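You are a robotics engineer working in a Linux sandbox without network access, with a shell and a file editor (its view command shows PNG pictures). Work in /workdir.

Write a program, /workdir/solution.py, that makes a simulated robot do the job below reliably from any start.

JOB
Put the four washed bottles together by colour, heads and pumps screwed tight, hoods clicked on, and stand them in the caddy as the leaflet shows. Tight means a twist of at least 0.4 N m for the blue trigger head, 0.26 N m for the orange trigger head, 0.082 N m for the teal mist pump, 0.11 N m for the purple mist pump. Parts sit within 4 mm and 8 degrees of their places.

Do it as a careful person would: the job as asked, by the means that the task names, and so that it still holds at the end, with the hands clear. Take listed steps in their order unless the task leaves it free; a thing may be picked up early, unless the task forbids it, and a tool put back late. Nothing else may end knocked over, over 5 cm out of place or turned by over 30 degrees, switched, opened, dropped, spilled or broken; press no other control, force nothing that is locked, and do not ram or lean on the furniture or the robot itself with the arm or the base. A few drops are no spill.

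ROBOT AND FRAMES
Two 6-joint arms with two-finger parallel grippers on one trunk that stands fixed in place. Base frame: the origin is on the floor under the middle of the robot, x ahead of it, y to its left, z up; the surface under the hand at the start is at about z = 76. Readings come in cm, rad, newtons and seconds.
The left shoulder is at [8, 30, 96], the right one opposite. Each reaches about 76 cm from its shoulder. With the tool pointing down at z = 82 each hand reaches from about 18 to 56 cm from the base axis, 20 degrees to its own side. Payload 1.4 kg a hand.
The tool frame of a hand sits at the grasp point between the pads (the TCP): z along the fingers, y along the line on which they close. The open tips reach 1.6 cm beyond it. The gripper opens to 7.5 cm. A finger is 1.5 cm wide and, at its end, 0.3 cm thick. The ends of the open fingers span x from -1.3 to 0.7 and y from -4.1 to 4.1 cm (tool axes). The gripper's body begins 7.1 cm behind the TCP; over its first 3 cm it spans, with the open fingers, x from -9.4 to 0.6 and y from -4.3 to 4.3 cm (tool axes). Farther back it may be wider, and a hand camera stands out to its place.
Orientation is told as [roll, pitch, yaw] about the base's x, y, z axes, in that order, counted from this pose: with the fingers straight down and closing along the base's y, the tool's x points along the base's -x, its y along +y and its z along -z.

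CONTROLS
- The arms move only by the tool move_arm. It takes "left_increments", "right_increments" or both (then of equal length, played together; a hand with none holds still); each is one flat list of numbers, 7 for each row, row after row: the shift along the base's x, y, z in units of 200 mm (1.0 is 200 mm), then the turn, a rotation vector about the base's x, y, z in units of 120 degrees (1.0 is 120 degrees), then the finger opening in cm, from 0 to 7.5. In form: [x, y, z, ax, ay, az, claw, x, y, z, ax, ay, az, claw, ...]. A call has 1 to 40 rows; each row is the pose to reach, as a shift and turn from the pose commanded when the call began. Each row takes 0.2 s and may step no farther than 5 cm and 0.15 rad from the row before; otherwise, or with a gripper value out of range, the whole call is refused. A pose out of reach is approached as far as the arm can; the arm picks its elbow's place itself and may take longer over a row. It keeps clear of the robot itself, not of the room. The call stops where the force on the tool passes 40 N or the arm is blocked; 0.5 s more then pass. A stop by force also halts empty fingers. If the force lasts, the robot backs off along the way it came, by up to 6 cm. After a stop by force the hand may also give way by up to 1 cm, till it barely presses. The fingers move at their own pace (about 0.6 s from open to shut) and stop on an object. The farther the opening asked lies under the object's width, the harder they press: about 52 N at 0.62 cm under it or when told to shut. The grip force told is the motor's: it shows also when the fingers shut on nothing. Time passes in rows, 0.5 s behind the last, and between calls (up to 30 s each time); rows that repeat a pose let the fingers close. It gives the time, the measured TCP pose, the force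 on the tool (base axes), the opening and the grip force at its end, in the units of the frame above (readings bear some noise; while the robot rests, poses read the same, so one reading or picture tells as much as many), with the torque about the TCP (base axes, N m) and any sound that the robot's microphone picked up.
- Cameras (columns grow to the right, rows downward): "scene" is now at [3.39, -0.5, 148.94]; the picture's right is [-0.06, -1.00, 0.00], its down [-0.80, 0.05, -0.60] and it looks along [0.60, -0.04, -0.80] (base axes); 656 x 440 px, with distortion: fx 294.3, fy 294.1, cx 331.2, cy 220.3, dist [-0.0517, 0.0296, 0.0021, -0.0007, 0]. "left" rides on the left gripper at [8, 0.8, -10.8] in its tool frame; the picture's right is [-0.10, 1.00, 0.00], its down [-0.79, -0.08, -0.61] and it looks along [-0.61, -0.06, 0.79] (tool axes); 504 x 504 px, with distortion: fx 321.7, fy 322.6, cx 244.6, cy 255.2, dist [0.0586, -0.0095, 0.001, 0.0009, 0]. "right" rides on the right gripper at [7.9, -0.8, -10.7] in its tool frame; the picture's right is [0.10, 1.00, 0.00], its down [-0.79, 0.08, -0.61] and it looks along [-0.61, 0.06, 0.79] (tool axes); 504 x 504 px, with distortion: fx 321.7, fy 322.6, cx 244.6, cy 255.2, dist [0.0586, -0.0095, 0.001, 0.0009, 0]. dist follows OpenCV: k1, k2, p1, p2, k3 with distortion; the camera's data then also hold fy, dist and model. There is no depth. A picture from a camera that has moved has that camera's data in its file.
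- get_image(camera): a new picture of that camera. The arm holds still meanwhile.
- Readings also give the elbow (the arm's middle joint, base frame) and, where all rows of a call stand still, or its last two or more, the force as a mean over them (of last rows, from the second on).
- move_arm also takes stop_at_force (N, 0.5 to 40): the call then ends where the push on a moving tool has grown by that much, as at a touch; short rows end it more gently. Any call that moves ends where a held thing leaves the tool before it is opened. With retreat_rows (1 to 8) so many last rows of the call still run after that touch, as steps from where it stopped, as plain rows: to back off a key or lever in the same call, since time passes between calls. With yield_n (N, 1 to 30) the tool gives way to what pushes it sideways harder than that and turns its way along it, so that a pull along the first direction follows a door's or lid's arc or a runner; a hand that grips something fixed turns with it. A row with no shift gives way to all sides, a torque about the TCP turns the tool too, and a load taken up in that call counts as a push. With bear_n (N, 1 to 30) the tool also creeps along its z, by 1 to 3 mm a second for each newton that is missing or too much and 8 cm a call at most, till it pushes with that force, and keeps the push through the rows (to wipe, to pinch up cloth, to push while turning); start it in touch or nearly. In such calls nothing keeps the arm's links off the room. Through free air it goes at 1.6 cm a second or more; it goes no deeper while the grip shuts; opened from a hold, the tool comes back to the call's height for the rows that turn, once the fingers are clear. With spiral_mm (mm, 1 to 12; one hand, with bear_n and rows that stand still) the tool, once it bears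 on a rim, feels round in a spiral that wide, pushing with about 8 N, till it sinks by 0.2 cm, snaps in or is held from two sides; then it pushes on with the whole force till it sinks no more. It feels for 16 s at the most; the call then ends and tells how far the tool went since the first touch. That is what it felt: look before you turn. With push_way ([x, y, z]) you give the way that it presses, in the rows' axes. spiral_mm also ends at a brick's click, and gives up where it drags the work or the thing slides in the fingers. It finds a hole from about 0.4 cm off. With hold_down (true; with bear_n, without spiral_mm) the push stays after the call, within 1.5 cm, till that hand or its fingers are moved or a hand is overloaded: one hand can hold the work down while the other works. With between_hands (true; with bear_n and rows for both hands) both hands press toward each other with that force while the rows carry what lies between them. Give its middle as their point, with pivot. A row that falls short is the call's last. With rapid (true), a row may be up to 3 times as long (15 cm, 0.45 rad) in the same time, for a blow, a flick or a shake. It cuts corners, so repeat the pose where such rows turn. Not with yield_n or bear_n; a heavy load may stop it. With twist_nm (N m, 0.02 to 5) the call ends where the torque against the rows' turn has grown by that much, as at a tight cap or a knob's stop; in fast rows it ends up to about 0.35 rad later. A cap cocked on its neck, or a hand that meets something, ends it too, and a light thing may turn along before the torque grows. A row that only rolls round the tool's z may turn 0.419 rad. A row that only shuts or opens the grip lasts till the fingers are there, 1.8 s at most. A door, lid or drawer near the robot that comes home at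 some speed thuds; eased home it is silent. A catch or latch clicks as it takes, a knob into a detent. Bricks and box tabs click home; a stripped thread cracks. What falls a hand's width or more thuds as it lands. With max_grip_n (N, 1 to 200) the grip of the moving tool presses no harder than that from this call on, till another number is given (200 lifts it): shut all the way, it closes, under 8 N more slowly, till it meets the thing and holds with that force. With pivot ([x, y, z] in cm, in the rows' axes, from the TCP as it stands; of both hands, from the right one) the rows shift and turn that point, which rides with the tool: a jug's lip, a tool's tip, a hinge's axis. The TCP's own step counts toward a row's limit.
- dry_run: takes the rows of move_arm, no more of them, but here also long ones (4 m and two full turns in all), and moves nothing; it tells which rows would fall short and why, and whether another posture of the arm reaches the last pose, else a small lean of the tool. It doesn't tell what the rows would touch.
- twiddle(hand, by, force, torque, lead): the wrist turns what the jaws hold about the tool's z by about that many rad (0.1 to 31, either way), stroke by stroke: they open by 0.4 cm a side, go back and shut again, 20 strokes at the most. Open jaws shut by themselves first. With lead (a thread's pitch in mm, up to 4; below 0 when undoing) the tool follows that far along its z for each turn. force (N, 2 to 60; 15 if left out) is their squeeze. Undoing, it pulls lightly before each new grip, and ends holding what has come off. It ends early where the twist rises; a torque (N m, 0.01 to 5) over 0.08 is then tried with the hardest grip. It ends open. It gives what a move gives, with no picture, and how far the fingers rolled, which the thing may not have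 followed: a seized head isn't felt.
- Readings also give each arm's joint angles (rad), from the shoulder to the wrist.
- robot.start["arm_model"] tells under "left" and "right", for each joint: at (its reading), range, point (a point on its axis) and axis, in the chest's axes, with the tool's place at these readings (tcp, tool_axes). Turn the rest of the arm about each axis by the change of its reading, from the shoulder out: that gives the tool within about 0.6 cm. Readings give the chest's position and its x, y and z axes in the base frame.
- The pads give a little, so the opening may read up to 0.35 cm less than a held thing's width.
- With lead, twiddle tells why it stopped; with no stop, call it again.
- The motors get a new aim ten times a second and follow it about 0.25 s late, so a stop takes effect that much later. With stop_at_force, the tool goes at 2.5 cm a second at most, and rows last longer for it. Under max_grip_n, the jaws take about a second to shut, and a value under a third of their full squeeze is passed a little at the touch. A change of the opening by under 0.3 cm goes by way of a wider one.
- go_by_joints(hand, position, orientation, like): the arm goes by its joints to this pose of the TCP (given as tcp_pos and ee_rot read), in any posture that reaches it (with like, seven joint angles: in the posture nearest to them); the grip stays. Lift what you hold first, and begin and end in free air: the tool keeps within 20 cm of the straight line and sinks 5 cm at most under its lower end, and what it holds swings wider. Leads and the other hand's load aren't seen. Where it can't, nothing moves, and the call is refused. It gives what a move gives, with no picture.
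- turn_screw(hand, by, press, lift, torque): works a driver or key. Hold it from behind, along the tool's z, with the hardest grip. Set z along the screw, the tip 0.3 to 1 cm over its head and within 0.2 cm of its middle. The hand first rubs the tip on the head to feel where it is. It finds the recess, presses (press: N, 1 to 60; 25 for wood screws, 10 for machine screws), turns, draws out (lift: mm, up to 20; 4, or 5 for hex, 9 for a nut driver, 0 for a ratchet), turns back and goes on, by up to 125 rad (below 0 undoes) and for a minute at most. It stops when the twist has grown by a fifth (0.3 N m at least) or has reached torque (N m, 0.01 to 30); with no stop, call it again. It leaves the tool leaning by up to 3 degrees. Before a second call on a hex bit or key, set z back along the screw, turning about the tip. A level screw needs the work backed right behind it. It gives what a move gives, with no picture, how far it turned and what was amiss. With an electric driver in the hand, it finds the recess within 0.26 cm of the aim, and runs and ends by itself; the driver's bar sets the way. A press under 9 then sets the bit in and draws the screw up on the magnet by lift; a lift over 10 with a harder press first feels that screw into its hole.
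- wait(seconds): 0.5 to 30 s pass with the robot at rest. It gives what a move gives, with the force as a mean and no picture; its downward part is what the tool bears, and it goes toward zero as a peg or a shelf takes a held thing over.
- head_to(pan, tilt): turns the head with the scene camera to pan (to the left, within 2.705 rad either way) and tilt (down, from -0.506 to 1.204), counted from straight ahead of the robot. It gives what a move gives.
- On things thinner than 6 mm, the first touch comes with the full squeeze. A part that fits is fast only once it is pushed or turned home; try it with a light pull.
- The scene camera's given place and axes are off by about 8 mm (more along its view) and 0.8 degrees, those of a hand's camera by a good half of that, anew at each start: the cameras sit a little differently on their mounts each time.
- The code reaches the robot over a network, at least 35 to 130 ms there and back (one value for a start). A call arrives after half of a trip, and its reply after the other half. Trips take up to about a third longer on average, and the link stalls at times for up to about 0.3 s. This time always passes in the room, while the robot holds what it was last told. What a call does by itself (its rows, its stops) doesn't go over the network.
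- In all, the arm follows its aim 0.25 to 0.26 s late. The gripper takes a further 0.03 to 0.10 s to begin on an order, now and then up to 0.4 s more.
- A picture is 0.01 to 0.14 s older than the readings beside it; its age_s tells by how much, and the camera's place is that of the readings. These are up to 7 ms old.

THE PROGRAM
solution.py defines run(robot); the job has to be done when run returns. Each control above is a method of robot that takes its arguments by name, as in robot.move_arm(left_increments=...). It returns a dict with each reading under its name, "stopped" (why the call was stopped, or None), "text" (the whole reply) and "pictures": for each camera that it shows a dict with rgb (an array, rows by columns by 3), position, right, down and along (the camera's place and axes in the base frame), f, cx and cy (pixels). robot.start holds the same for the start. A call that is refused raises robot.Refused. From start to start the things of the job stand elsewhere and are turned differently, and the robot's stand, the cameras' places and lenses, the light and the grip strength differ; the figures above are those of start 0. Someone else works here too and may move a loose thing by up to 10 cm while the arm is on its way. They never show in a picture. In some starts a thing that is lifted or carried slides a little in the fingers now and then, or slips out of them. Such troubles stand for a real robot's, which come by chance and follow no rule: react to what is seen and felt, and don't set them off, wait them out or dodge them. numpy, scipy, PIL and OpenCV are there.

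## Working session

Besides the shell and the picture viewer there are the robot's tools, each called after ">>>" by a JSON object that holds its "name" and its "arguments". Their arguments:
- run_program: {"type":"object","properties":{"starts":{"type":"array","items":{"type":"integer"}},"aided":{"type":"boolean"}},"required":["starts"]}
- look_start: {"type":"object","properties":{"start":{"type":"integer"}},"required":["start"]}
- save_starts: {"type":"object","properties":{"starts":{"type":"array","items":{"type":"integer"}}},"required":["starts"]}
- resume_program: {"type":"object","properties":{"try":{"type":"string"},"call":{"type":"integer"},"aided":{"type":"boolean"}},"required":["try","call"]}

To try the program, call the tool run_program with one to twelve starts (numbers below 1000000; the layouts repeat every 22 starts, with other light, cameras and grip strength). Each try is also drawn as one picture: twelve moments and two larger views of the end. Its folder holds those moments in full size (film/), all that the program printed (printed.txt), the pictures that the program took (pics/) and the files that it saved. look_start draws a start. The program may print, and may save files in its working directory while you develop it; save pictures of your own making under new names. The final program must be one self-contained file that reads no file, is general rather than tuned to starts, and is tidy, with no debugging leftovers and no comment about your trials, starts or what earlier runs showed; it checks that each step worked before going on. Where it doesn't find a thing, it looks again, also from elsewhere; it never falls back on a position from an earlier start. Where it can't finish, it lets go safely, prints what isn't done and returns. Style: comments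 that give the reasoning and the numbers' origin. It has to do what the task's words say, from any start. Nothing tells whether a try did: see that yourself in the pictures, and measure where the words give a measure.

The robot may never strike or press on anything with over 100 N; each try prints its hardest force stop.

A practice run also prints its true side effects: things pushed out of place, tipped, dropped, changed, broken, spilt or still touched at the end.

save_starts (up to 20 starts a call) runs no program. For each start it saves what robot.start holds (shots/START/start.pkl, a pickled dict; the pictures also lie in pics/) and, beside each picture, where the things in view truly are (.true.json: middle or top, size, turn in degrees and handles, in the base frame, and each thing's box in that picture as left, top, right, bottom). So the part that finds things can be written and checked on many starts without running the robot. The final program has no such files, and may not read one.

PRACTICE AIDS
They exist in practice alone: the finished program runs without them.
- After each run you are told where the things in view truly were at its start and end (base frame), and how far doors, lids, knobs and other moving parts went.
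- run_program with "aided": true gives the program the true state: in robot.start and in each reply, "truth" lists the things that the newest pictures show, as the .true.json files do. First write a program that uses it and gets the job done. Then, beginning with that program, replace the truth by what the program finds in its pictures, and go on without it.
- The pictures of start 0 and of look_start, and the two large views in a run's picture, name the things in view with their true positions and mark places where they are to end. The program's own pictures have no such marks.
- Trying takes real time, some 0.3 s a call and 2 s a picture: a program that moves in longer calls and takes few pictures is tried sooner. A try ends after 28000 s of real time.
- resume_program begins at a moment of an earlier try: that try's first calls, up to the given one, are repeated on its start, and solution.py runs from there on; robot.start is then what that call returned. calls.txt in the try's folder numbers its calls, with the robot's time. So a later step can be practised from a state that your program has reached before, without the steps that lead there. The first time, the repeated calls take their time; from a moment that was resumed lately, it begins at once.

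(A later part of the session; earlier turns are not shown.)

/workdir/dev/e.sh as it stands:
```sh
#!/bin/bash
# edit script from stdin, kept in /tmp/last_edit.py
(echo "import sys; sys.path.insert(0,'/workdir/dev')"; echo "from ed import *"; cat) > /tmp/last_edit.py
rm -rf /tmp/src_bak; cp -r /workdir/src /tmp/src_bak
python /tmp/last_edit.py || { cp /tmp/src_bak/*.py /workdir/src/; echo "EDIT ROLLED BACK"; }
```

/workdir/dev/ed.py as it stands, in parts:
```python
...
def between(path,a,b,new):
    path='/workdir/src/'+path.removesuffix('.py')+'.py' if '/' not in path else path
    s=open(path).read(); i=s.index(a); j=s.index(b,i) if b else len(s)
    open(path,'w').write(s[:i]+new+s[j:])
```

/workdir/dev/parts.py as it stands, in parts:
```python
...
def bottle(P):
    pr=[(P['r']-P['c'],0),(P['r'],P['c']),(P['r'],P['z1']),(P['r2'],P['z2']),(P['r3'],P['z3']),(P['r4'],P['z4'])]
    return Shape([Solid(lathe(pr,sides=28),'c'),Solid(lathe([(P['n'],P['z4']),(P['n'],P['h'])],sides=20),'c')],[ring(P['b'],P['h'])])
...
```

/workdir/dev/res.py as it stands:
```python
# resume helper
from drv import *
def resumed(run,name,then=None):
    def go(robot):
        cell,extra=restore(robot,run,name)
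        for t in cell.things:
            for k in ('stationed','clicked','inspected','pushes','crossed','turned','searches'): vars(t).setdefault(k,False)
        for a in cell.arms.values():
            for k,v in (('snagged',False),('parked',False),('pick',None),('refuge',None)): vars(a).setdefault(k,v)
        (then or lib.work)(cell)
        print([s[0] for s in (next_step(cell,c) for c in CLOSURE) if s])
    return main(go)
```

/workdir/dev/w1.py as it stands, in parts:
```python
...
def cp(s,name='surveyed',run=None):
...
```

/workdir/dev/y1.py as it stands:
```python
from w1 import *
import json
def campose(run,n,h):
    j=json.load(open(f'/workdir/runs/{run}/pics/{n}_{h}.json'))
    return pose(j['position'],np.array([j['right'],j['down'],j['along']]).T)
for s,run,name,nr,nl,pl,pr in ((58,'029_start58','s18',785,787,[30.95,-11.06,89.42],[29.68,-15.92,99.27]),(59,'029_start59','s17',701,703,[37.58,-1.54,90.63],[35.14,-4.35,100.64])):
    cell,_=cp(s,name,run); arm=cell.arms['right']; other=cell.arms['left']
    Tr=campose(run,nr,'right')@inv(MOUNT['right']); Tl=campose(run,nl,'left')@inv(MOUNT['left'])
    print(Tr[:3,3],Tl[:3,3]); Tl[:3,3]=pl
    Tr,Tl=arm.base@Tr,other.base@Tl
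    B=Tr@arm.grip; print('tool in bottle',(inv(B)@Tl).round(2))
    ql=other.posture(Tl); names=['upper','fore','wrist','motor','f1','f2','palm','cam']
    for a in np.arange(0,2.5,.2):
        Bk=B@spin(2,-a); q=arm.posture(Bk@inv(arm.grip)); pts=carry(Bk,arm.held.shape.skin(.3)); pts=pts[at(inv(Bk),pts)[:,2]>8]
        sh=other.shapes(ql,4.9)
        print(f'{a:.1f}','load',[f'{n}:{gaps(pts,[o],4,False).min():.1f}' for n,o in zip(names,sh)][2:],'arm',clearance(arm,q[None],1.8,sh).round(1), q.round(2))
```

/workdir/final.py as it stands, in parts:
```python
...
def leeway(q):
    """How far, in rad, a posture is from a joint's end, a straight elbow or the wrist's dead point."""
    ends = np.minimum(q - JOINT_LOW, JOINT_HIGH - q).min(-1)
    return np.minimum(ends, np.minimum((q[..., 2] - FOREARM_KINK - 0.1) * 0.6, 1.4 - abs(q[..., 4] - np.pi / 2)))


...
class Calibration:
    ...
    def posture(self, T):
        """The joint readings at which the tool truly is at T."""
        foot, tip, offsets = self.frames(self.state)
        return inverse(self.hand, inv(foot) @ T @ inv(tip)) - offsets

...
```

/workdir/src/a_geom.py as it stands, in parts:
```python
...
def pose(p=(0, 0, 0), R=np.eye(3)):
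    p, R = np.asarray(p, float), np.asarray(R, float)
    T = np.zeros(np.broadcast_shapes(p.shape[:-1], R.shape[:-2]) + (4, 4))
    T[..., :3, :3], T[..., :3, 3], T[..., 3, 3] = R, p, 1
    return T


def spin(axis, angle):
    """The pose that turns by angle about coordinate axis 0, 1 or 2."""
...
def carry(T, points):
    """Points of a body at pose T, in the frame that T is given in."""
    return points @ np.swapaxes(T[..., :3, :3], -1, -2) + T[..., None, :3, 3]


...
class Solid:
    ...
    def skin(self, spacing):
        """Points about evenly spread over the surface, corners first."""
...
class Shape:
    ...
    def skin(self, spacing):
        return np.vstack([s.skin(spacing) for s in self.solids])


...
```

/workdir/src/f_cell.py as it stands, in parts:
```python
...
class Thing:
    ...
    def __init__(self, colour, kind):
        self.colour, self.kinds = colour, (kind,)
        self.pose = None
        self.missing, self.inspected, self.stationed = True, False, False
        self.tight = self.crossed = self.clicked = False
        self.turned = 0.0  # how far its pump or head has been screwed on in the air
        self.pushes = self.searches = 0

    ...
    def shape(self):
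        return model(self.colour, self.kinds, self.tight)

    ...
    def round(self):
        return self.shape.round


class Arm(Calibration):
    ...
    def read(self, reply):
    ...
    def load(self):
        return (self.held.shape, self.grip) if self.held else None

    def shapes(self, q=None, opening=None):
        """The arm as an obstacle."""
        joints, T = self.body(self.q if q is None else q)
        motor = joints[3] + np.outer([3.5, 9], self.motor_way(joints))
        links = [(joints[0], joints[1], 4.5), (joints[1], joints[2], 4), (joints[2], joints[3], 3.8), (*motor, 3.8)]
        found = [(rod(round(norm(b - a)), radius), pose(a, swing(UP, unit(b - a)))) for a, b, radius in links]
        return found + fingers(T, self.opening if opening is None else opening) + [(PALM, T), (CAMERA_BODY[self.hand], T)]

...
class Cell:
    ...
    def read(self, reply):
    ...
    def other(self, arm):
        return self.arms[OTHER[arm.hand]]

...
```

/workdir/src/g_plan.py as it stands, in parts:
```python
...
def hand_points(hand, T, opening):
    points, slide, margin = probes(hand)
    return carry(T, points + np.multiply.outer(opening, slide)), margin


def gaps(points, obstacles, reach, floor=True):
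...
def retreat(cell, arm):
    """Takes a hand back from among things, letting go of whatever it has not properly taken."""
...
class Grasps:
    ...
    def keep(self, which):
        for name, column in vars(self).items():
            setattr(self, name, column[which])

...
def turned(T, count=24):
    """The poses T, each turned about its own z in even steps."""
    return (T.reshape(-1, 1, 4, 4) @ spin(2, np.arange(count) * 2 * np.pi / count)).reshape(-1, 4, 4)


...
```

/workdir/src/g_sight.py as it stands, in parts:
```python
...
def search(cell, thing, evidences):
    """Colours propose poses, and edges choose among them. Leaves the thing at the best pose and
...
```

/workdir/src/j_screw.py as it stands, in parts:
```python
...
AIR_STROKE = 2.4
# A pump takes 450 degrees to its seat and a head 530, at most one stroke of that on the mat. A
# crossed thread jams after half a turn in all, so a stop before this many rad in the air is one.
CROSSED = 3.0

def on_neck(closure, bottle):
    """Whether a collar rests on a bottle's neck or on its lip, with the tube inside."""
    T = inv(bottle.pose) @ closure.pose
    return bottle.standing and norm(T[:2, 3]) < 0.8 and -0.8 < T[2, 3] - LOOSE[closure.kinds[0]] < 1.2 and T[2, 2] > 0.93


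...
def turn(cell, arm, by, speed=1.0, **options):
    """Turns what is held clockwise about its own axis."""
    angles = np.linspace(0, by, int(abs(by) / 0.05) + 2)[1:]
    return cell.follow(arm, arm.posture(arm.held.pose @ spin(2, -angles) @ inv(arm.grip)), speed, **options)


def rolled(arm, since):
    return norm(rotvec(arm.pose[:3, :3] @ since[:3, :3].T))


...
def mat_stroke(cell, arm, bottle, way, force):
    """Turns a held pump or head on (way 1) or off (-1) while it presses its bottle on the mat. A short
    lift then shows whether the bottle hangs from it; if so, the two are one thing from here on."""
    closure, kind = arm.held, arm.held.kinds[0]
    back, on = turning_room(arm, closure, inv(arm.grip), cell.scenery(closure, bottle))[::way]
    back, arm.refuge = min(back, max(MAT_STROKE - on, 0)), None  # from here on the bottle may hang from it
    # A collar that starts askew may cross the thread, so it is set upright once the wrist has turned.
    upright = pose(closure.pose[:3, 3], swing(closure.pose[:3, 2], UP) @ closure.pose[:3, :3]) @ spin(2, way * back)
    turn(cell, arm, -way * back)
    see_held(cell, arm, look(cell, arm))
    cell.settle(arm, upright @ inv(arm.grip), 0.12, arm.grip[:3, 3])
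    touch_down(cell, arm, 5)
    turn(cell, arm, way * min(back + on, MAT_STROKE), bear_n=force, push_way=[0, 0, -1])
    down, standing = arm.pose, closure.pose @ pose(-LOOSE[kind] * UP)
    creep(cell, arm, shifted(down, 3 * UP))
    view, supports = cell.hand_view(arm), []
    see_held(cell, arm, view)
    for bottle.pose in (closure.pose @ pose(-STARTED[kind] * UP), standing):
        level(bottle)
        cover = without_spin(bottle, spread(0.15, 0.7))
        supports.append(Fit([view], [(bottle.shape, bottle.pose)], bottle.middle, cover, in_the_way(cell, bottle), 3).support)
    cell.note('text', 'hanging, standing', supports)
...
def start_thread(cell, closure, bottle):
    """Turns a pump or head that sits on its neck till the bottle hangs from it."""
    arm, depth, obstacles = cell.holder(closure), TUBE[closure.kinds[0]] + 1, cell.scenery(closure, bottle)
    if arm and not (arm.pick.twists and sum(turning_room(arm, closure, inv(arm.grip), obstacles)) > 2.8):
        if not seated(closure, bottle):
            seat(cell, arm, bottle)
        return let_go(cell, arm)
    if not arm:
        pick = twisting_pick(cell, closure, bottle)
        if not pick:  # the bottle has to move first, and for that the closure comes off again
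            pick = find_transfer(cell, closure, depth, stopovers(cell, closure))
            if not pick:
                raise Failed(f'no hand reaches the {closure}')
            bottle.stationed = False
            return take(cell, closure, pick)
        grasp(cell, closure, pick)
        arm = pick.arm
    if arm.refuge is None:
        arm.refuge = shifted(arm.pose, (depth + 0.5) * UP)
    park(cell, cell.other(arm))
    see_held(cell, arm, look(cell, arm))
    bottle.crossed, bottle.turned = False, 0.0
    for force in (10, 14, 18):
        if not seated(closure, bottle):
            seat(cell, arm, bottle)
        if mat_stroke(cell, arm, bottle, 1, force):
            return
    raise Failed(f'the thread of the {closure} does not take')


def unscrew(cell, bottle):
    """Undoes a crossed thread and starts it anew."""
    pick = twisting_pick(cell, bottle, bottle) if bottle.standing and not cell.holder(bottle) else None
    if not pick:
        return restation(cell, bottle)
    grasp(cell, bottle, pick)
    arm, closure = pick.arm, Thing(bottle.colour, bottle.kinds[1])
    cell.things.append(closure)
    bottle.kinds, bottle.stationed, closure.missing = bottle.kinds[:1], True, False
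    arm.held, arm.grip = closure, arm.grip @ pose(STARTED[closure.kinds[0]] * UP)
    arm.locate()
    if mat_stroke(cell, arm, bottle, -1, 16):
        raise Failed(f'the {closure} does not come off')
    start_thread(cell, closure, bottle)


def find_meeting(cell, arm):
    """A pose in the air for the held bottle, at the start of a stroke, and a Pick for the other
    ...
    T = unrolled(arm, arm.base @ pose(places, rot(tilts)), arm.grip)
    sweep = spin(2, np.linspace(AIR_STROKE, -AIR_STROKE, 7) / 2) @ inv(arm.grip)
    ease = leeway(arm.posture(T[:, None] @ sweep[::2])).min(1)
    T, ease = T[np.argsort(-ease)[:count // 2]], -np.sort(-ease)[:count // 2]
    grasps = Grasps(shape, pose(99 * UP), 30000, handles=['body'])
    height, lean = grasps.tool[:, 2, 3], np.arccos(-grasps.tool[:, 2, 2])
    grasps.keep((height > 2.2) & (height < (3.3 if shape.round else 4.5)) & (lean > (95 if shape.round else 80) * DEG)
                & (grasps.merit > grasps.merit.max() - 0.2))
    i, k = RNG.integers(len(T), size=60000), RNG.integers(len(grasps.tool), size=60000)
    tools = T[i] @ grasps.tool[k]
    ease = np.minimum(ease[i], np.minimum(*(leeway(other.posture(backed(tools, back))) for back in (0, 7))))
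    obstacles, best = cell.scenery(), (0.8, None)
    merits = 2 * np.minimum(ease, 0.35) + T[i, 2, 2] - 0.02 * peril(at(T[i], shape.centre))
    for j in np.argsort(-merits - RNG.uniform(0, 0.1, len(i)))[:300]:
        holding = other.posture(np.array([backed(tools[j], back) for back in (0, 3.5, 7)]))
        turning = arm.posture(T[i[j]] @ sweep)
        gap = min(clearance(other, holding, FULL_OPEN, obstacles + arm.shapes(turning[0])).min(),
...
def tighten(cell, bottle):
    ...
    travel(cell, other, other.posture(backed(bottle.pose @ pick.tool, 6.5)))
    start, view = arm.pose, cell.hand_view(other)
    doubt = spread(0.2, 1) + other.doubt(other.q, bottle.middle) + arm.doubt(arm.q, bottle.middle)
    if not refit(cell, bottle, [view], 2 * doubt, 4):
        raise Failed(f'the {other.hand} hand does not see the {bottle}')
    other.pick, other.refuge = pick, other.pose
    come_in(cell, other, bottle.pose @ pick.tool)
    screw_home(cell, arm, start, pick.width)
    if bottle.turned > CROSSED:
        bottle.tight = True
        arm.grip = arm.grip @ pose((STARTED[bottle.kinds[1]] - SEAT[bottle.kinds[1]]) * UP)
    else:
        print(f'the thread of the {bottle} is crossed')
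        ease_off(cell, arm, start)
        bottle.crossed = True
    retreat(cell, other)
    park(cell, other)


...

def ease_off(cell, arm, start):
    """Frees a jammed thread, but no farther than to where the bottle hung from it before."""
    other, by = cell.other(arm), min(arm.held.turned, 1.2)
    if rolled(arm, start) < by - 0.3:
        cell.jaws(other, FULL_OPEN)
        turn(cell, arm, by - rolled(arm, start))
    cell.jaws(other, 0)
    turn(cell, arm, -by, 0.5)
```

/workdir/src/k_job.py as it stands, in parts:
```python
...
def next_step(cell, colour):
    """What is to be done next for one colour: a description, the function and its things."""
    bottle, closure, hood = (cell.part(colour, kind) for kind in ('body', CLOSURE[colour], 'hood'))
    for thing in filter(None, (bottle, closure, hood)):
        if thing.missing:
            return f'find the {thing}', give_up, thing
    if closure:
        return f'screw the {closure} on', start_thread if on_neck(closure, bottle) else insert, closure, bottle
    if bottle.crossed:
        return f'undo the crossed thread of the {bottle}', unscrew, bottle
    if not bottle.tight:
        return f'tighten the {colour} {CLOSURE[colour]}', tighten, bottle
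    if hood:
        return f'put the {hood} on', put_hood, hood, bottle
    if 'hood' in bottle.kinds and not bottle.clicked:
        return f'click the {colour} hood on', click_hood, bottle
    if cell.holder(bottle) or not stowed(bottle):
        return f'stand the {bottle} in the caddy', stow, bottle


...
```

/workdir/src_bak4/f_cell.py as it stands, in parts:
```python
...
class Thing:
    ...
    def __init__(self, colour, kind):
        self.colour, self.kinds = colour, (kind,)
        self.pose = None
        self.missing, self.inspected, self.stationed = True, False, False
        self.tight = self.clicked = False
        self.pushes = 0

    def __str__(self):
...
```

```bash
cd /workdir; python - <<'E'
import re
s=open('dev/y1.py').read()
s=s.replace("""def campose(run,n,h):
    j=json.load(open(f'/workdir/runs/{run}/pics/{n}_{h}.json'))
    return pose(j['position'],np.array([j['right'],j['down'],j['along']]).T)""","""def campose(run,p,h):
    al=[]
    for f in glob.glob(f'/workdir/runs/{run}/pics/*_{h}.json'):
        j=json.load(open(f)); T=pose(j['position'],np.array([j['right'],j['down'],j['along']]).T)
        al.append((norm((T@inv(MOUNT[h]))[:3,3]-p),f,T))
    b=min(al,key=lambda a:a[0]); print(b[:2]); return b[2]""")
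s=s.replace("785,787,","[29.68,-15.92,99.27],[32.32,-5.63,92.87],").replace("701,703,","[35.14,-4.35,100.64],[36.69,4.66,92.91],")
open('dev/y1.py','w').write(s)
E
cd dev; python y1.py
```

```text
(np.float64(0.16090879921578385), '/workdir/runs/029_start58/pics/840_right.json')
(np.float64(0.09704211371954023), '/workdir/runs/029_start58/pics/842_left.json')
[ 29.7  -16.08  99.3 ] [32.39 -5.69 92.83]
tool in bottle [[ 0.16 -0.24 -0.96  0.85]
 [ 0.06 -0.97  0.25 -0.22]
 [-0.98 -0.1  -0.14  3.57]
 [ 0.    0.    0.    1.  ]]
0.0 load ['wrist:4.0', 'motor:4.0', 'f1:1.5', 'f2:0.5', 'palm:1.1', 'cam:4.0'] arm [2.] [ 0.42 -0.12  1.9   1.12  1.24 -1.14]
0.2 load ['wrist:4.0', 'motor:4.0', 'f1:1.4', 'f2:1.0', 'palm:1.0', 'cam:4.0'] arm [2.] [ 0.41 -0.09  1.87  1.12  1.25 -0.95]
0.4 load ['wrist:4.0', 'motor:4.0', 'f1:1.4', 'f2:1.0', 'palm:1.0', 'cam:4.0'] arm [2.] [ 0.39 -0.07  1.85  1.12  1.25 -0.77]
0.6 load ['wrist:4.0', 'motor:4.0', 'f1:1.5', 'f2:1.0', 'palm:1.1', 'cam:4.0'] arm [2.] [ 0.37 -0.05  1.83  1.13  1.25 -0.59]
0.8 load ['wrist:4.0', 'motor:4.0', 'f1:1.0', 'f2:0.9', 'palm:1.4', 'cam:4.0'] arm [2.] [ 0.35 -0.03  1.81  1.13  1.25 -0.41]
1.0 load ['wrist:4.0', 'motor:4.0', 'f1:0.9', 'f2:0.9', 'palm:1.8', 'cam:4.0'] arm [2.] [ 0.33 -0.01  1.8   1.13  1.25 -0.23]
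1.2 load ['wrist:4.0', 'motor:4.0', 'f1:1.4', 'f2:0.9', 'palm:2.4', 'cam:4.0'] arm [2.] [ 0.3  -0.    1.8   1.13  1.26 -0.06]
1.4 load ['wrist:4.0', 'motor:4.0', 'f1:1.4', 'f2:0.9', 'palm:3.0', 'cam:4.0'] arm [2.] [0.28 0.01 1.8  1.14 1.26 0.12]
1.6 load ['wrist:4.0', 'motor:4.0', 'f1:1.4', 'f2:0.9', 'palm:3.5', 'cam:4.0'] arm [2.] [0.26 0.01 1.81 1.14 1.26 0.29]
1.8 load ['wrist:4.0', 'motor:4.0', 'f1:1.4', 'f2:1.0', 'palm:3.5', 'cam:4.0'] arm [2.] [0.23 0.01 1.82 1.14 1.26 0.46]
2.0 load ['wrist:4.0', 'motor:4.0', 'f1:1.4', 'f2:1.0', 'palm:3.5', 'cam:4.0'] arm [2.] [ 0.21 -0.    1.84  1.15  1.25  0.64]
2.2 load ['wrist:4.0', 'motor:4.0', 'f1:1.5', 'f2:0.9', 'palm:3.0', 'cam:4.0'] arm [2.] [ 0.19 -0.01  1.86  1.15  1.25  0.82]
2.4 load ['wrist:4.0', 'motor:4.0', 'f1:1.5', 'f2:0.9', 'palm:2.5', 'cam:4.0'] arm [2.] [ 0.17 -0.03  1.89  1.15  1.25  1.  ]
(np.float64(0.1608876441809314), '/workdir/runs/029_start59/pics/754_right.json')
(np.float64(0.12828049391528235), '/workdir/runs/029_start59/pics/756_left.json')
[ 35.1   -4.51 100.65] [36.61  4.61 92.82]
tool in bottle [[ 0.1  -0.24 -0.97  0.54]
 [-0.02 -0.97  0.24 -0.07]
 [-0.99 -0.   -0.1   3.93]
 [ 0.    0.    0.    1.  ]]
0.0 load ['wrist:4.0', 'motor:4.0', 'f1:1.1', 'f2:1.0', 'palm:1.1', 'cam:4.0'] arm [2.] [ 0.81  0.23  1.5   1.11  1.58 -1.14]
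0.2 load ['wrist:4.0', 'motor:4.0', 'f1:0.9', 'f2:1.1', 'palm:1.0', 'cam:4.0'] arm [2.] [ 0.8   0.26  1.46  1.12  1.58 -0.95]
0.4 load ['wrist:4.0', 'motor:4.0', 'f1:1.0', 'f2:1.1', 'palm:1.0', 'cam:4.0'] arm [2.] [ 0.79  0.28  1.42  1.13  1.58 -0.76]
0.6 load ['wrist:4.0', 'motor:4.0', 'f1:0.7', 'f2:1.0', 'palm:1.2', 'cam:4.0'] arm [2.] [ 0.77  0.3   1.39  1.14  1.57 -0.58]
0.8 load ['wrist:4.0', 'motor:4.0', 'f1:0.5', 'f2:1.0', 'palm:1.4', 'cam:4.0'] arm [2.] [ 0.75  0.31  1.36  1.15  1.57 -0.4 ]
1.0 load ['wrist:4.0', 'motor:4.0', 'f1:0.7', 'f2:1.0', 'palm:1.7', 'cam:4.0'] arm [2.] [ 0.73  0.33  1.35  1.16  1.57 -0.21]
1.2 load ['wrist:4.0', 'motor:4.0', 'f1:1.0', 'f2:1.0', 'palm:2.2', 'cam:4.0'] arm [2.] [ 0.71  0.33  1.34  1.16  1.56 -0.03]
1.4 load ['wrist:4.0', 'motor:4.0', 'f1:0.9', 'f2:1.0', 'palm:2.9', 'cam:4.0'] arm [2.] [0.69 0.33 1.34 1.16 1.56 0.15]
1.6 load ['wrist:4.0', 'motor:4.0', 'f1:1.0', 'f2:1.0', 'palm:3.5', 'cam:4.0'] arm [2.] [0.67 0.32 1.35 1.16 1.56 0.33]
1.8 load ['wrist:4.0', 'motor:4.0', 'f1:1.0', 'f2:1.0', 'palm:3.5', 'cam:4.0'] arm [2.] [0.65 0.31 1.38 1.15 1.55 0.51]
2.0 load ['wrist:4.0', 'motor:4.0', 'f1:1.0', 'f2:1.0', 'palm:3.5', 'cam:4.0'] arm [2.] [0.63 0.29 1.4  1.14 1.55 0.69]
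2.2 load ['wrist:4.0', 'motor:4.0', 'f1:1.0', 'f2:0.9', 'palm:3.1', 'cam:4.0'] arm [2.] [0.62 0.27 1.44 1.13 1.55 0.88]
2.4 load ['wrist:4.0', 'motor:4.0', 'f1:1.0', 'f2:1.0', 'palm:2.6', 'cam:4.0'] arm [2.] [0.61 0.25 1.48 1.12 1.54 1.06]
```

```bash
cd /workdir; cat dev/turns.py; sed -n 140,283p src/f_cell.py
```

```text
# per tightening: mat stroke tilt and total air turn
import sys,re,glob
for d in sorted(sum((glob.glob(f'/workdir/runs/{p}*') for p in sys.argv[1:]),[])):
    try: L=open(d+'/log.txt').read().split('\n')
    except OSError: continue
    out=[];cur=None;tilt=None;ax=None
    for l in L:
        m=re.search(r'fit\d+ \w+ (head|pump) .*ax\[(.*?)\](?:.*tilt(\d+))?',l)
        if m: last=(m.group(2),m.group(3))
        if re.search(r"'bear_n': 5,",l): tilt=last
        if 'hanging' in l: hang=last
        if 'STEP' in l:
            if cur: out.append(f"{cur[0]}:{sum(cur[1]):.1f}(t{cur[2][1]}>{cur[3][1]})")
            cur=[''.join(w[0] for w in l.split()[-2:]),[],tilt,hang] if 'tighten' in l else None; prev=9
        if 'max_grip_n' in l: prev=9
        m=re.search(r'twist (\S+) done (\S+)',l)
        if m and cur:
            x=float(m.group(2))
            if prev==9 or not cur[1]: cur[1].append(x)
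            else: cur[1][-1]=x
            prev=x
    print(d.split('/')[-1],*out)

    def part(self, colour, kind):
        """That part, or None once it is on its bottle."""
        return next((t for t in self.things if (t.colour, t.kinds[0]) == (colour, kind)), None)

    @property
    def base(self):
        return self.arms['left'].base

    def loose(self, *without):
        return [(t.shape, t.pose) for t in self.things if t.pose is not None and t not in without]

    def scenery(self, *without):
        """The furniture and the things that are in no hand."""
        return FIXTURES + self.loose(*without, *(arm.held for arm in self.arms.values()))

    def move(self, arm, steps, **options):
        """One call of move_arm; each of the steps is a shift in cm and a turn in rad."""
        rows = np.c_[np.array(steps) / np.repeat([20, 120 * DEG], 3), np.full(len(steps), arm.claw)]
        try:
            reply = self.robot.move_arm(**{f'{arm.hand}_increments': rows.ravel().tolist()}, **options)
        except self.robot.Refused as reason:
            raise Failed(f'the robot refused a move: {reason}')
        self.read(reply)

    def play(self, arm, postures, **options):
        """Runs through postures, one a row. Returns why the robot stopped, or None."""
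        last, poses, arm.parked = arm.reading, forward(arm.hand, postures), False
        while len(poses):
            # A call ends before half a turn, where its rotation vectors would flip.
            steps = step_between(last, poses[:40], last[:3, 3])
            count = int(np.argmax(np.r_[norm(steps[:, 3:], axis=1) > 2.9, True]))
            self.move(arm, steps[:count], **options)
            if self.reply['stopped'] or 'out of reach' in self.reply['text']:
                return self.reply['stopped'] or 'out of reach'
            last, poses = poses[count - 1], poses[count:]

    def follow(self, arm, path, speed=1.0, **options):
        """Follows a dense path of postures. At speed 1 a row goes 3.5 cm or 0.12 rad, well inside
        the rows' limits; the first and last rows are shorter, so as not to fling what is held."""
        path = np.vstack([arm.q, path])
        T = forward(arm.hand, path)
        turns = norm(rotvec(T[1:, :3, :3] @ np.swapaxes(T[:-1, :3, :3], 1, 2)), axis=1)
        effort = np.max([norm(np.diff(T[:, :3, 3], axis=0), axis=1) / 3.5, turns / 0.12,
                         abs(np.diff(path, axis=0)).max(1) / 0.16], 0)
        effort = np.r_[0, np.cumsum(effort + 1e-9)] / speed
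        steps = np.r_[0.5, np.ones(max(0, int(np.ceil(effort[-1])) - 1)), 0.5]
        stops = np.cumsum(steps) / steps.sum() * effort[-1]
        return self.play(arm, np.transpose([np.interp(stops, effort, joint) for joint in path.T]), **options)

    def line(self, arm, T, speed=0.35, partly=False, **options):
        """Moves the tool straight to T or, if partly will do, as far as it reaches."""
        path = arm.posture(blend(arm.pose, T, np.linspace(0, 1, 25)[1:]))
        count = np.argmax(np.r_[leeway(path) < min(0, leeway(arm.q)) - 0.02, True])
        if count < len(path) and not partly:
            raise Failed(f'the {arm.hand} arm cannot go straight there')
        return self.follow(arm, path[:count], speed, **options) if count else None

    def settle(self, arm, T, tolerance=0.1, point=(0, 0, 0)):
        """The soft joints stop short; rows count from the last command, so asking for the rest
        helps. A joint that breaks loose tends to overshoot, hence not all of the rest. What counts
        is the place of a point given in the tool frame. It does not insist against a force."""
        for part in (0.9, 0.7, 0.7, 0.7):
            pivot = at(arm.pose, point)
            error = step_between(arm.pose, T, pivot)
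            if norm(error[:3]) < tolerance and norm(error[3:]) < 0.8 * DEG or norm(arm.force) > 15:
                break
            self.line(arm, nudged(arm.pose, part * error, pivot), partly=True)

    def jaws(self, arm, opening, force=200):
        arm.claw = float(np.clip(opening, 0, FULL_OPEN))
        self.move(arm, [[0] * 6], max_grip_n=force)

    def picture(self, camera):
        reply = self.robot.get_image(camera=camera)
        self.listen(reply)
        return reply['pictures'][camera]

    def hand_view(self, arm):
        """A picture from a hand. The furniture in it tells where that hand truly is."""
        view = View(self.picture(arm.hand), arm.pose @ arm.mount)
        tool = inv(arm.mount)
        view.robot = [(s, T, 0.12) for s, T in fingers(tool, arm.opening) + [(FINGER_RACKS, tool)]]
        blockers = [(s, T, 0.2) for s, T in self.loose() + self.other(arm).shapes()]
        pivot = arm.pose[:3, 3]
        doubt = 1.5 * arm.doubt(arm.q, pivot)
        tries = 4 if np.trace(doubt[:3, :3]) > 0.3 else 1
        fit = max((Fit([view], LANDMARKS, pivot, doubt, blockers) for _ in range(tries)), key=lambda f: f.support)
        self.note('text', f'kit {arm.hand[0]} n{fit.count} sup{fit.support:.2f}', fit.step * [1, 1, 1, 57, 57, 57], 'doubt', np.sqrt(np.diag(doubt / 1.5)) * [1, 1, 1, 57, 57, 57])
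        if fit.support > 0.6 and fit.count > 50:
            arm.learn(arm.q, inv(fit.move) @ arm.pose, fit.weight / 2, pivot)
            arm.locate()
        view.pose = arm.pose @ arm.mount
        self.dress(view, [self.other(arm)])
        self.mats[arm.hand] = view.find_mat([(s, T, 0.3) for s, T in FURNITURE + self.loose()], self.mats[arm.hand])
        return view

    def dress(self, view, arms):
        """Notes which parts of the robot stand in a view's way."""
        view.robot += [(s, inv(view.pose) @ T, 0.3) for arm in arms for s, T in arm.shapes()]

    def scene_view(self):
        picture = self.picture('scene')
        view = View(picture, self.base @ camera_pose(picture))
        self.dress(view, self.arms.values())
        blockers = [(s, T, 0.2) for s, T in self.loose()]
        fit = max((Fit([view], LANDMARKS, view.pose[:3, 3], spread(0.8, 0.8), blockers) for _ in range(2)),
                  key=lambda f: f.support)
        if fit.support > 0.6:
            view.pose = inv(fit.move) @ view.pose
        self.mats['scene'] = view.find_mat([(s, T, 0.3) for s, T in FURNITURE + self.loose()], self.mats['scene'])
        return view

    def find_kit(self):
        """Finds the caddy and its surroundings anywhere in front of the robot, and so the robot's
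        place in the kit frame. The bench is level, which leaves x, y and the turn."""
        picture = self.picture('scene')
        view = View(picture, camera_pose(picture))
        self.dress(view, self.arms.values())
        best = None
        for x, y in itertools.product((42, 49, 56), (-19, -12, -5, 2, 9)):
            kit = pose([x, y, 0])
            for cover in (spread([3, 3, 0.6], [0.6, 0.6, 2]), spread(0.6, 0.6)):
                fit = Fit([view], [(s, kit @ T) for s, T in LANDMARKS], at(kit, 78 * UP), cover)
                kit = fit.move @ kit
            if best is None or fit.support > best[0]:
                best = fit.support, kit
        if best[0] < 0.7:
            return False
        camera = inv(best[1]) @ view.pose
        turn = spin(2, rotvec(best[1][:3, :3].T)[2])
        base = shifted(turn, (camera[:3, 3] - at(turn, view.pose[:3, 3])) * [1, 1, 0])
        self.arms = {hand: Arm(hand, base) for hand in SIDE}
        self.read(self.reply)
        return True

    def find_fingers(self, arm):
        """A hand camera sits up to a centimetre from its nominal place; the open fingers show how."""
        view = View(self.picture(arm.hand), MOUNT[arm.hand])
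        roots = [(Shape([Solid(box((-9.4, 1.5), (-9, 9), (-9, -5)))]), HOME, 0)]
        fit = max((Fit([view], fingers(HOME, arm.opening), view.pose[:3, 3], spread(0.45, 0.4), roots, 3)
                   for _ in range(4)), key=lambda f: f.support)
        arm.mount = inv(fit.move) @ view.pose
        return fit.support > 0.85
```

```bash
cd /workdir; cat > dev/turns2.py <<'E'
import sys,re,glob
R={'pump':[],'head':[]}
for d in sorted(sum((glob.glob(f'/workdir/runs/{p}*') for p in sys.argv[1:]),[])):
    try: L=open(d+'/log.txt').read().split('\n')
    except OSError: continue
    cur=None;mat=[];rows=0;inm=False
    for l in L:
        m=re.search(r" [lr] n(\d+) .*'bear_n': (10|14|18), 'push_way': \[0, 0, -1\]\}",l)
        if m: rows+=int(m.group(1))
        if 'hanging' in l: mat.append(round((rows-1)*.12,1)); rows=0
        if 'STEP' in l:
            if cur: R[cur[0]].append((round(sum(cur[1])+sum(mat),1),round(sum(cur[1]),1),mat,d[-11:])); mat=[]
            cur=[l.split()[-1],[]] if 'tighten' in l else None; prev=9; rows=0
        if 'max_grip_n' in l: prev=9
        m=re.search(r'twist (\S+) done (\S+)',l)
        if m and cur:
            x=float(m.group(2))
            if prev==9 or not cur[1]: cur[1].append(x)
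            else: cur[1][-1]=x
            prev=x
for k,v in R.items():
    v.sort(); print(k,len(v),[a[0] for a in v]); print(*v[:7],sep='\n'); print('...',*v[-3:],sep='\n')
E
python dev/turns2.py 024 026 027 028 029 030
```

```text
pump 58 [0, 3.5, 3.5, 4.9, 4.9, 7.5, 8.2, 8.2, 8.2, 8.2, 8.2, 8.2, 8.2, 8.2, 8.2, 8.2, 8.2, 8.3, 8.3, 8.4, 8.4, 8.4, 8.4, 8.4, 8.4, 8.4, 8.4, 8.4, 8.4, 8.4, 8.4, 8.4, 8.4, 8.4, 8.4, 8.4, 8.4, 8.4, 8.4, 8.4, 8.4, 8.4, 8.4, 8.4, 8.4, 8.4, 8.5, 8.5, 8.5, 8.5, 8.5, 8.5, 8.5, 8.6, 8.6, 8.6, 8.7, 8.8]
(0, 0, [], '027_start51')
(3.5, 0, [3.5], '024_start31')
(3.5, 0, [3.5], '027_start51')
(4.9, 4.9, [], '024_start31')
(4.9, 4.9, [], '027_start51')
(7.5, 4.0, [3.5], '030_start61')
(8.2, 4.7, [3.5], '024_start35')
...
(8.6, 5.1, [3.5], '027_start46')
(8.7, 5.2, [3.5], '029_start60')
(8.8, 5.3, [3.5], '030_start62')
head 57 [0, 0, 0, 0, 0, 0, 3.5, 4.5, 4.5, 9.9, 10.0, 10.0, 10.0, 10.0, 10.0, 10.1, 10.1, 10.1, 10.1, 10.1, 10.2, 10.2, 10.2, 10.2, 10.2, 10.3, 10.3, 10.3, 10.3, 10.3, 10.3, 10.4, 10.4, 10.4, 10.4, 10.4, 10.4, 10.4, 10.4, 10.4, 10.4, 10.4, 10.4, 10.5, 10.6, 10.8, 10.8, 10.8, 10.8, 10.9, 11.0, 11.1, 11.2, 11.3, 11.4, 11.4, 11.6]
(0, 0, [], '030_start63')
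(0, 0, [], '030_start63')
(0, 0, [], '030_start63')
(0, 0, [], '030_start63')
(0, 0, [], '030_start63')
(0, 0, [], '030_start63')
(3.5, 0, [3.5], '030_start63')
...
(11.4, 7.9, [3.5], '026_start22')
(11.4, 8.0, [3.5], '030_start64')
(11.6, 8.1, [3.5], '030_start61')
```

```bash
cd /workdir; cp -r src src_bak5; dev/e.sh <<'E'
between('j_screw','# A pump takes 450','\n\ndef on_neck',"THREAD = {'pump': 450 * DEG, 'head': 530 * DEG}  # the turn from where a thread takes to its seat\n")
sub('j_screw',"""    turn(cell, arm, way * min(back + on, MAT_STROKE), bear_n=force, push_way=[0, 0, -1])
""","""    bottle.turned += way * min(back + on, MAT_STROKE)
    turn(cell, arm, way * min(back + on, MAT_STROKE), bear_n=force, push_way=[0, 0, -1])
""")
sub('j_screw',"bottle.crossed, bottle.turned = False, 0.0","bottle.jams, bottle.turned = 0, 0.0")
sub('j_screw',"# A collar that starts askew may cross the thread, so it is set upright once the wrist has turned.","# The collar is to start square on its neck, so it is set upright once the wrist has turned.")
sub('j_screw','"""Undoes a crossed thread and starts it anew."""','"""Undoes a thread that keeps jamming, and starts it anew."""')
sub('j_screw',"""    i, k = RNG.integers(len(T), size=60000)""","""    if not shape.round:  # trigger and nozzle sweep round 4.6 cm from the axis, and need 2 cm more
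        x, y, z = np.moveaxis(hand_points(other.hand, grasps.tool, grasps.width)[0], -1, 0)
        grasps.keep(np.hypot((np.hypot(x, y) - 4.6).clip(0), (SEAT['head'] - z).clip(0)).min(1) > 2)
    i, k = RNG.integers(len(T), size=60000)""")
between('j_screw',"    if bottle.turned > CROSSED:","    retreat(cell, other)","""    # An early stop is something in the way or a cocked collar, unless it comes again, from another
    # pose, farther on than a cocked one would turn.
    if bottle.turned > (MAT_STROKE + 1.5 if bottle.jams else 0.85 * THREAD[bottle.kinds[1]]):
        bottle.tight = True
        arm.grip = arm.grip @ pose((STARTED[bottle.kinds[1]] - SEAT[bottle.kinds[1]]) * UP)
    else:
        print(f'the thread of the {bottle} stops too early')
        back = min(rolled(arm, start), 1.2)
        bottle.jams, bottle.turned = bottle.jams + 1, bottle.turned - back
        turn(cell, arm, -back, 0.5)
""")
s=open('/workdir/src/j_screw.py').read(); i=s.index('\n\ndef ease_off'); open('/workdir/src/j_screw.py','w').write(s[:i])
sub('f_cell',"""        self.tight = self.crossed = self.clicked = False
        self.turned = 0.0  # how far its pump or head has been screwed on in the air
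        self.pushes = self.searches = 0""","""        self.tight = self.clicked = False
        self.turned = 0.0  # how far its pump or head has been turned on it
        self.pushes = self.searches = self.jams = 0""")
sub('k_job',"""    if bottle.crossed:
        return f'undo the crossed thread of the {bottle}', unscrew, bottle""","""    if bottle.jams > 1 and not bottle.tight:
        return f'undo the jammed thread of the {bottle}', unscrew, bottle""")
E
sed -i "s/'crossed','turned','searches'/'jams','turned','searches'/" dev/w1.py dev/res.py; tail -c 300 src/j_screw.py; grep -n "crossed\|CROSSED" src/*.py
cat > dev/y2.py <<'E'
from w1 import *
import time
for s,run,name in ((58,'029_start58','s18'),(59,'029_start59','s17')):
    cell,_=cp(s,name,run); arm=cell.arms['right']; other=cell.arms['left']
    for k in range(8):
        t=time.process_time(); T,p=find_meeting(cell,arm)
        tool=T@p.tool; q=other.posture(tool)
        pts=carry(T@spin(2,-np.linspace(0,2.4,13)),arm.held.shape.skin(.3)[arm.held.shape.skin(.3)[:,2]>10.7])
        print(f'{time.process_time()-t:.1f}s',T[:3,3].round(0),T[:3,2].round(2),'h',p.tool[2,3].round(1),'lean',np.degrees(np.arccos(-p.tool[2,2])).round(),'camup',p.tool[2,0].round(1),'lw',leeway(q).round(2),'gap',gaps(pts,other.shapes(q,4.9),5,False).min().round(1))
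E
cd dev; python y2.py
```

```text
       reached = reached + 1 if twist > aim else 0
            if reached == 2:
                return
        cell.jaws(other, FULL_OPEN)
        turn(cell, arm, -rolled(arm, start))
        cell.settle(arm, start, 0.15, at(arm.grip, 3 * UP))
    raise Failed(f'the {arm.held} does not come tight')
0.9s [-3. -9. 90.] [-0.27 -0.56  0.78] h 3.8 lean 102.0 camup -1.0 lw 0.58 gap 3.5
0.6s [-8.  9. 84.] [-0.06 -0.5   0.87] h 3.5 lean 103.0 camup -1.0 lw 0.6 gap 2.1
0.7s [-7. 13. 90.] [-0.27 -0.45  0.85] h 3.5 lean 101.0 camup -1.0 lw 0.56 gap 2.0
0.7s [-11.  13.  85.] [-0.08 -0.48  0.87] h 4.5 lean 84.0 camup 1.0 lw 0.42 gap 3.4
0.6s [-8. 13. 85.] [-0.24 -0.43  0.87] h 2.9 lean 86.0 camup 1.0 lw 0.37 gap 4.5
0.6s [-7.  7. 85.] [-0.07 -0.55  0.83] h 2.6 lean 101.0 camup -1.0 lw 0.44 gap 3.0
0.6s [-5. -7. 87.] [-0.21 -0.47  0.86] h 3.3 lean 101.0 camup -1.0 lw 0.52 gap 2.8
0.5s [-9. -1. 84.] [-0.15 -0.44  0.88] h 4.2 lean 104.0 camup -1.0 lw 0.5 gap 2.2
0.5s [ 0. 25. 87.] [-0.21 -0.48  0.85] h 3.0 lean 100.0 camup -1.0 lw 0.51 gap 2.4
0.4s [ 0. 27. 87.] [-0.3  -0.44  0.84] h 3.3 lean 84.0 camup 1.0 lw 0.38 gap 3.3
0.6s [ 5. 21. 89.] [-0.51 -0.36  0.78] h 3.1 lean 80.0 camup 1.0 lw 0.43 gap 3.3
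0.4s [ 2. 24. 90.] [-0.29 -0.48  0.83] h 2.8 lean 86.0 camup 1.0 lw 0.39 gap 3.4
0.5s [ 0. 26. 87.] [-0.2  -0.53  0.82] h 2.3 lean 91.0 camup 1.0 lw 0.36 gap 4.4
0.5s [ 0. 26. 85.] [-0.2  -0.53  0.82] h 4.0 lean 91.0 camup 1.0 lw 0.35 gap 5.0
0.7s [-7.  9. 86.] [-0.17 -0.35  0.92] h 2.2 lean 98.0 camup -1.0 lw 0.51 gap 2.2
0.6s [ 0. 26. 85.] [-0.31 -0.5   0.81] h 3.7 lean 88.0 camup 1.0 lw 0.38 gap 4.3
```

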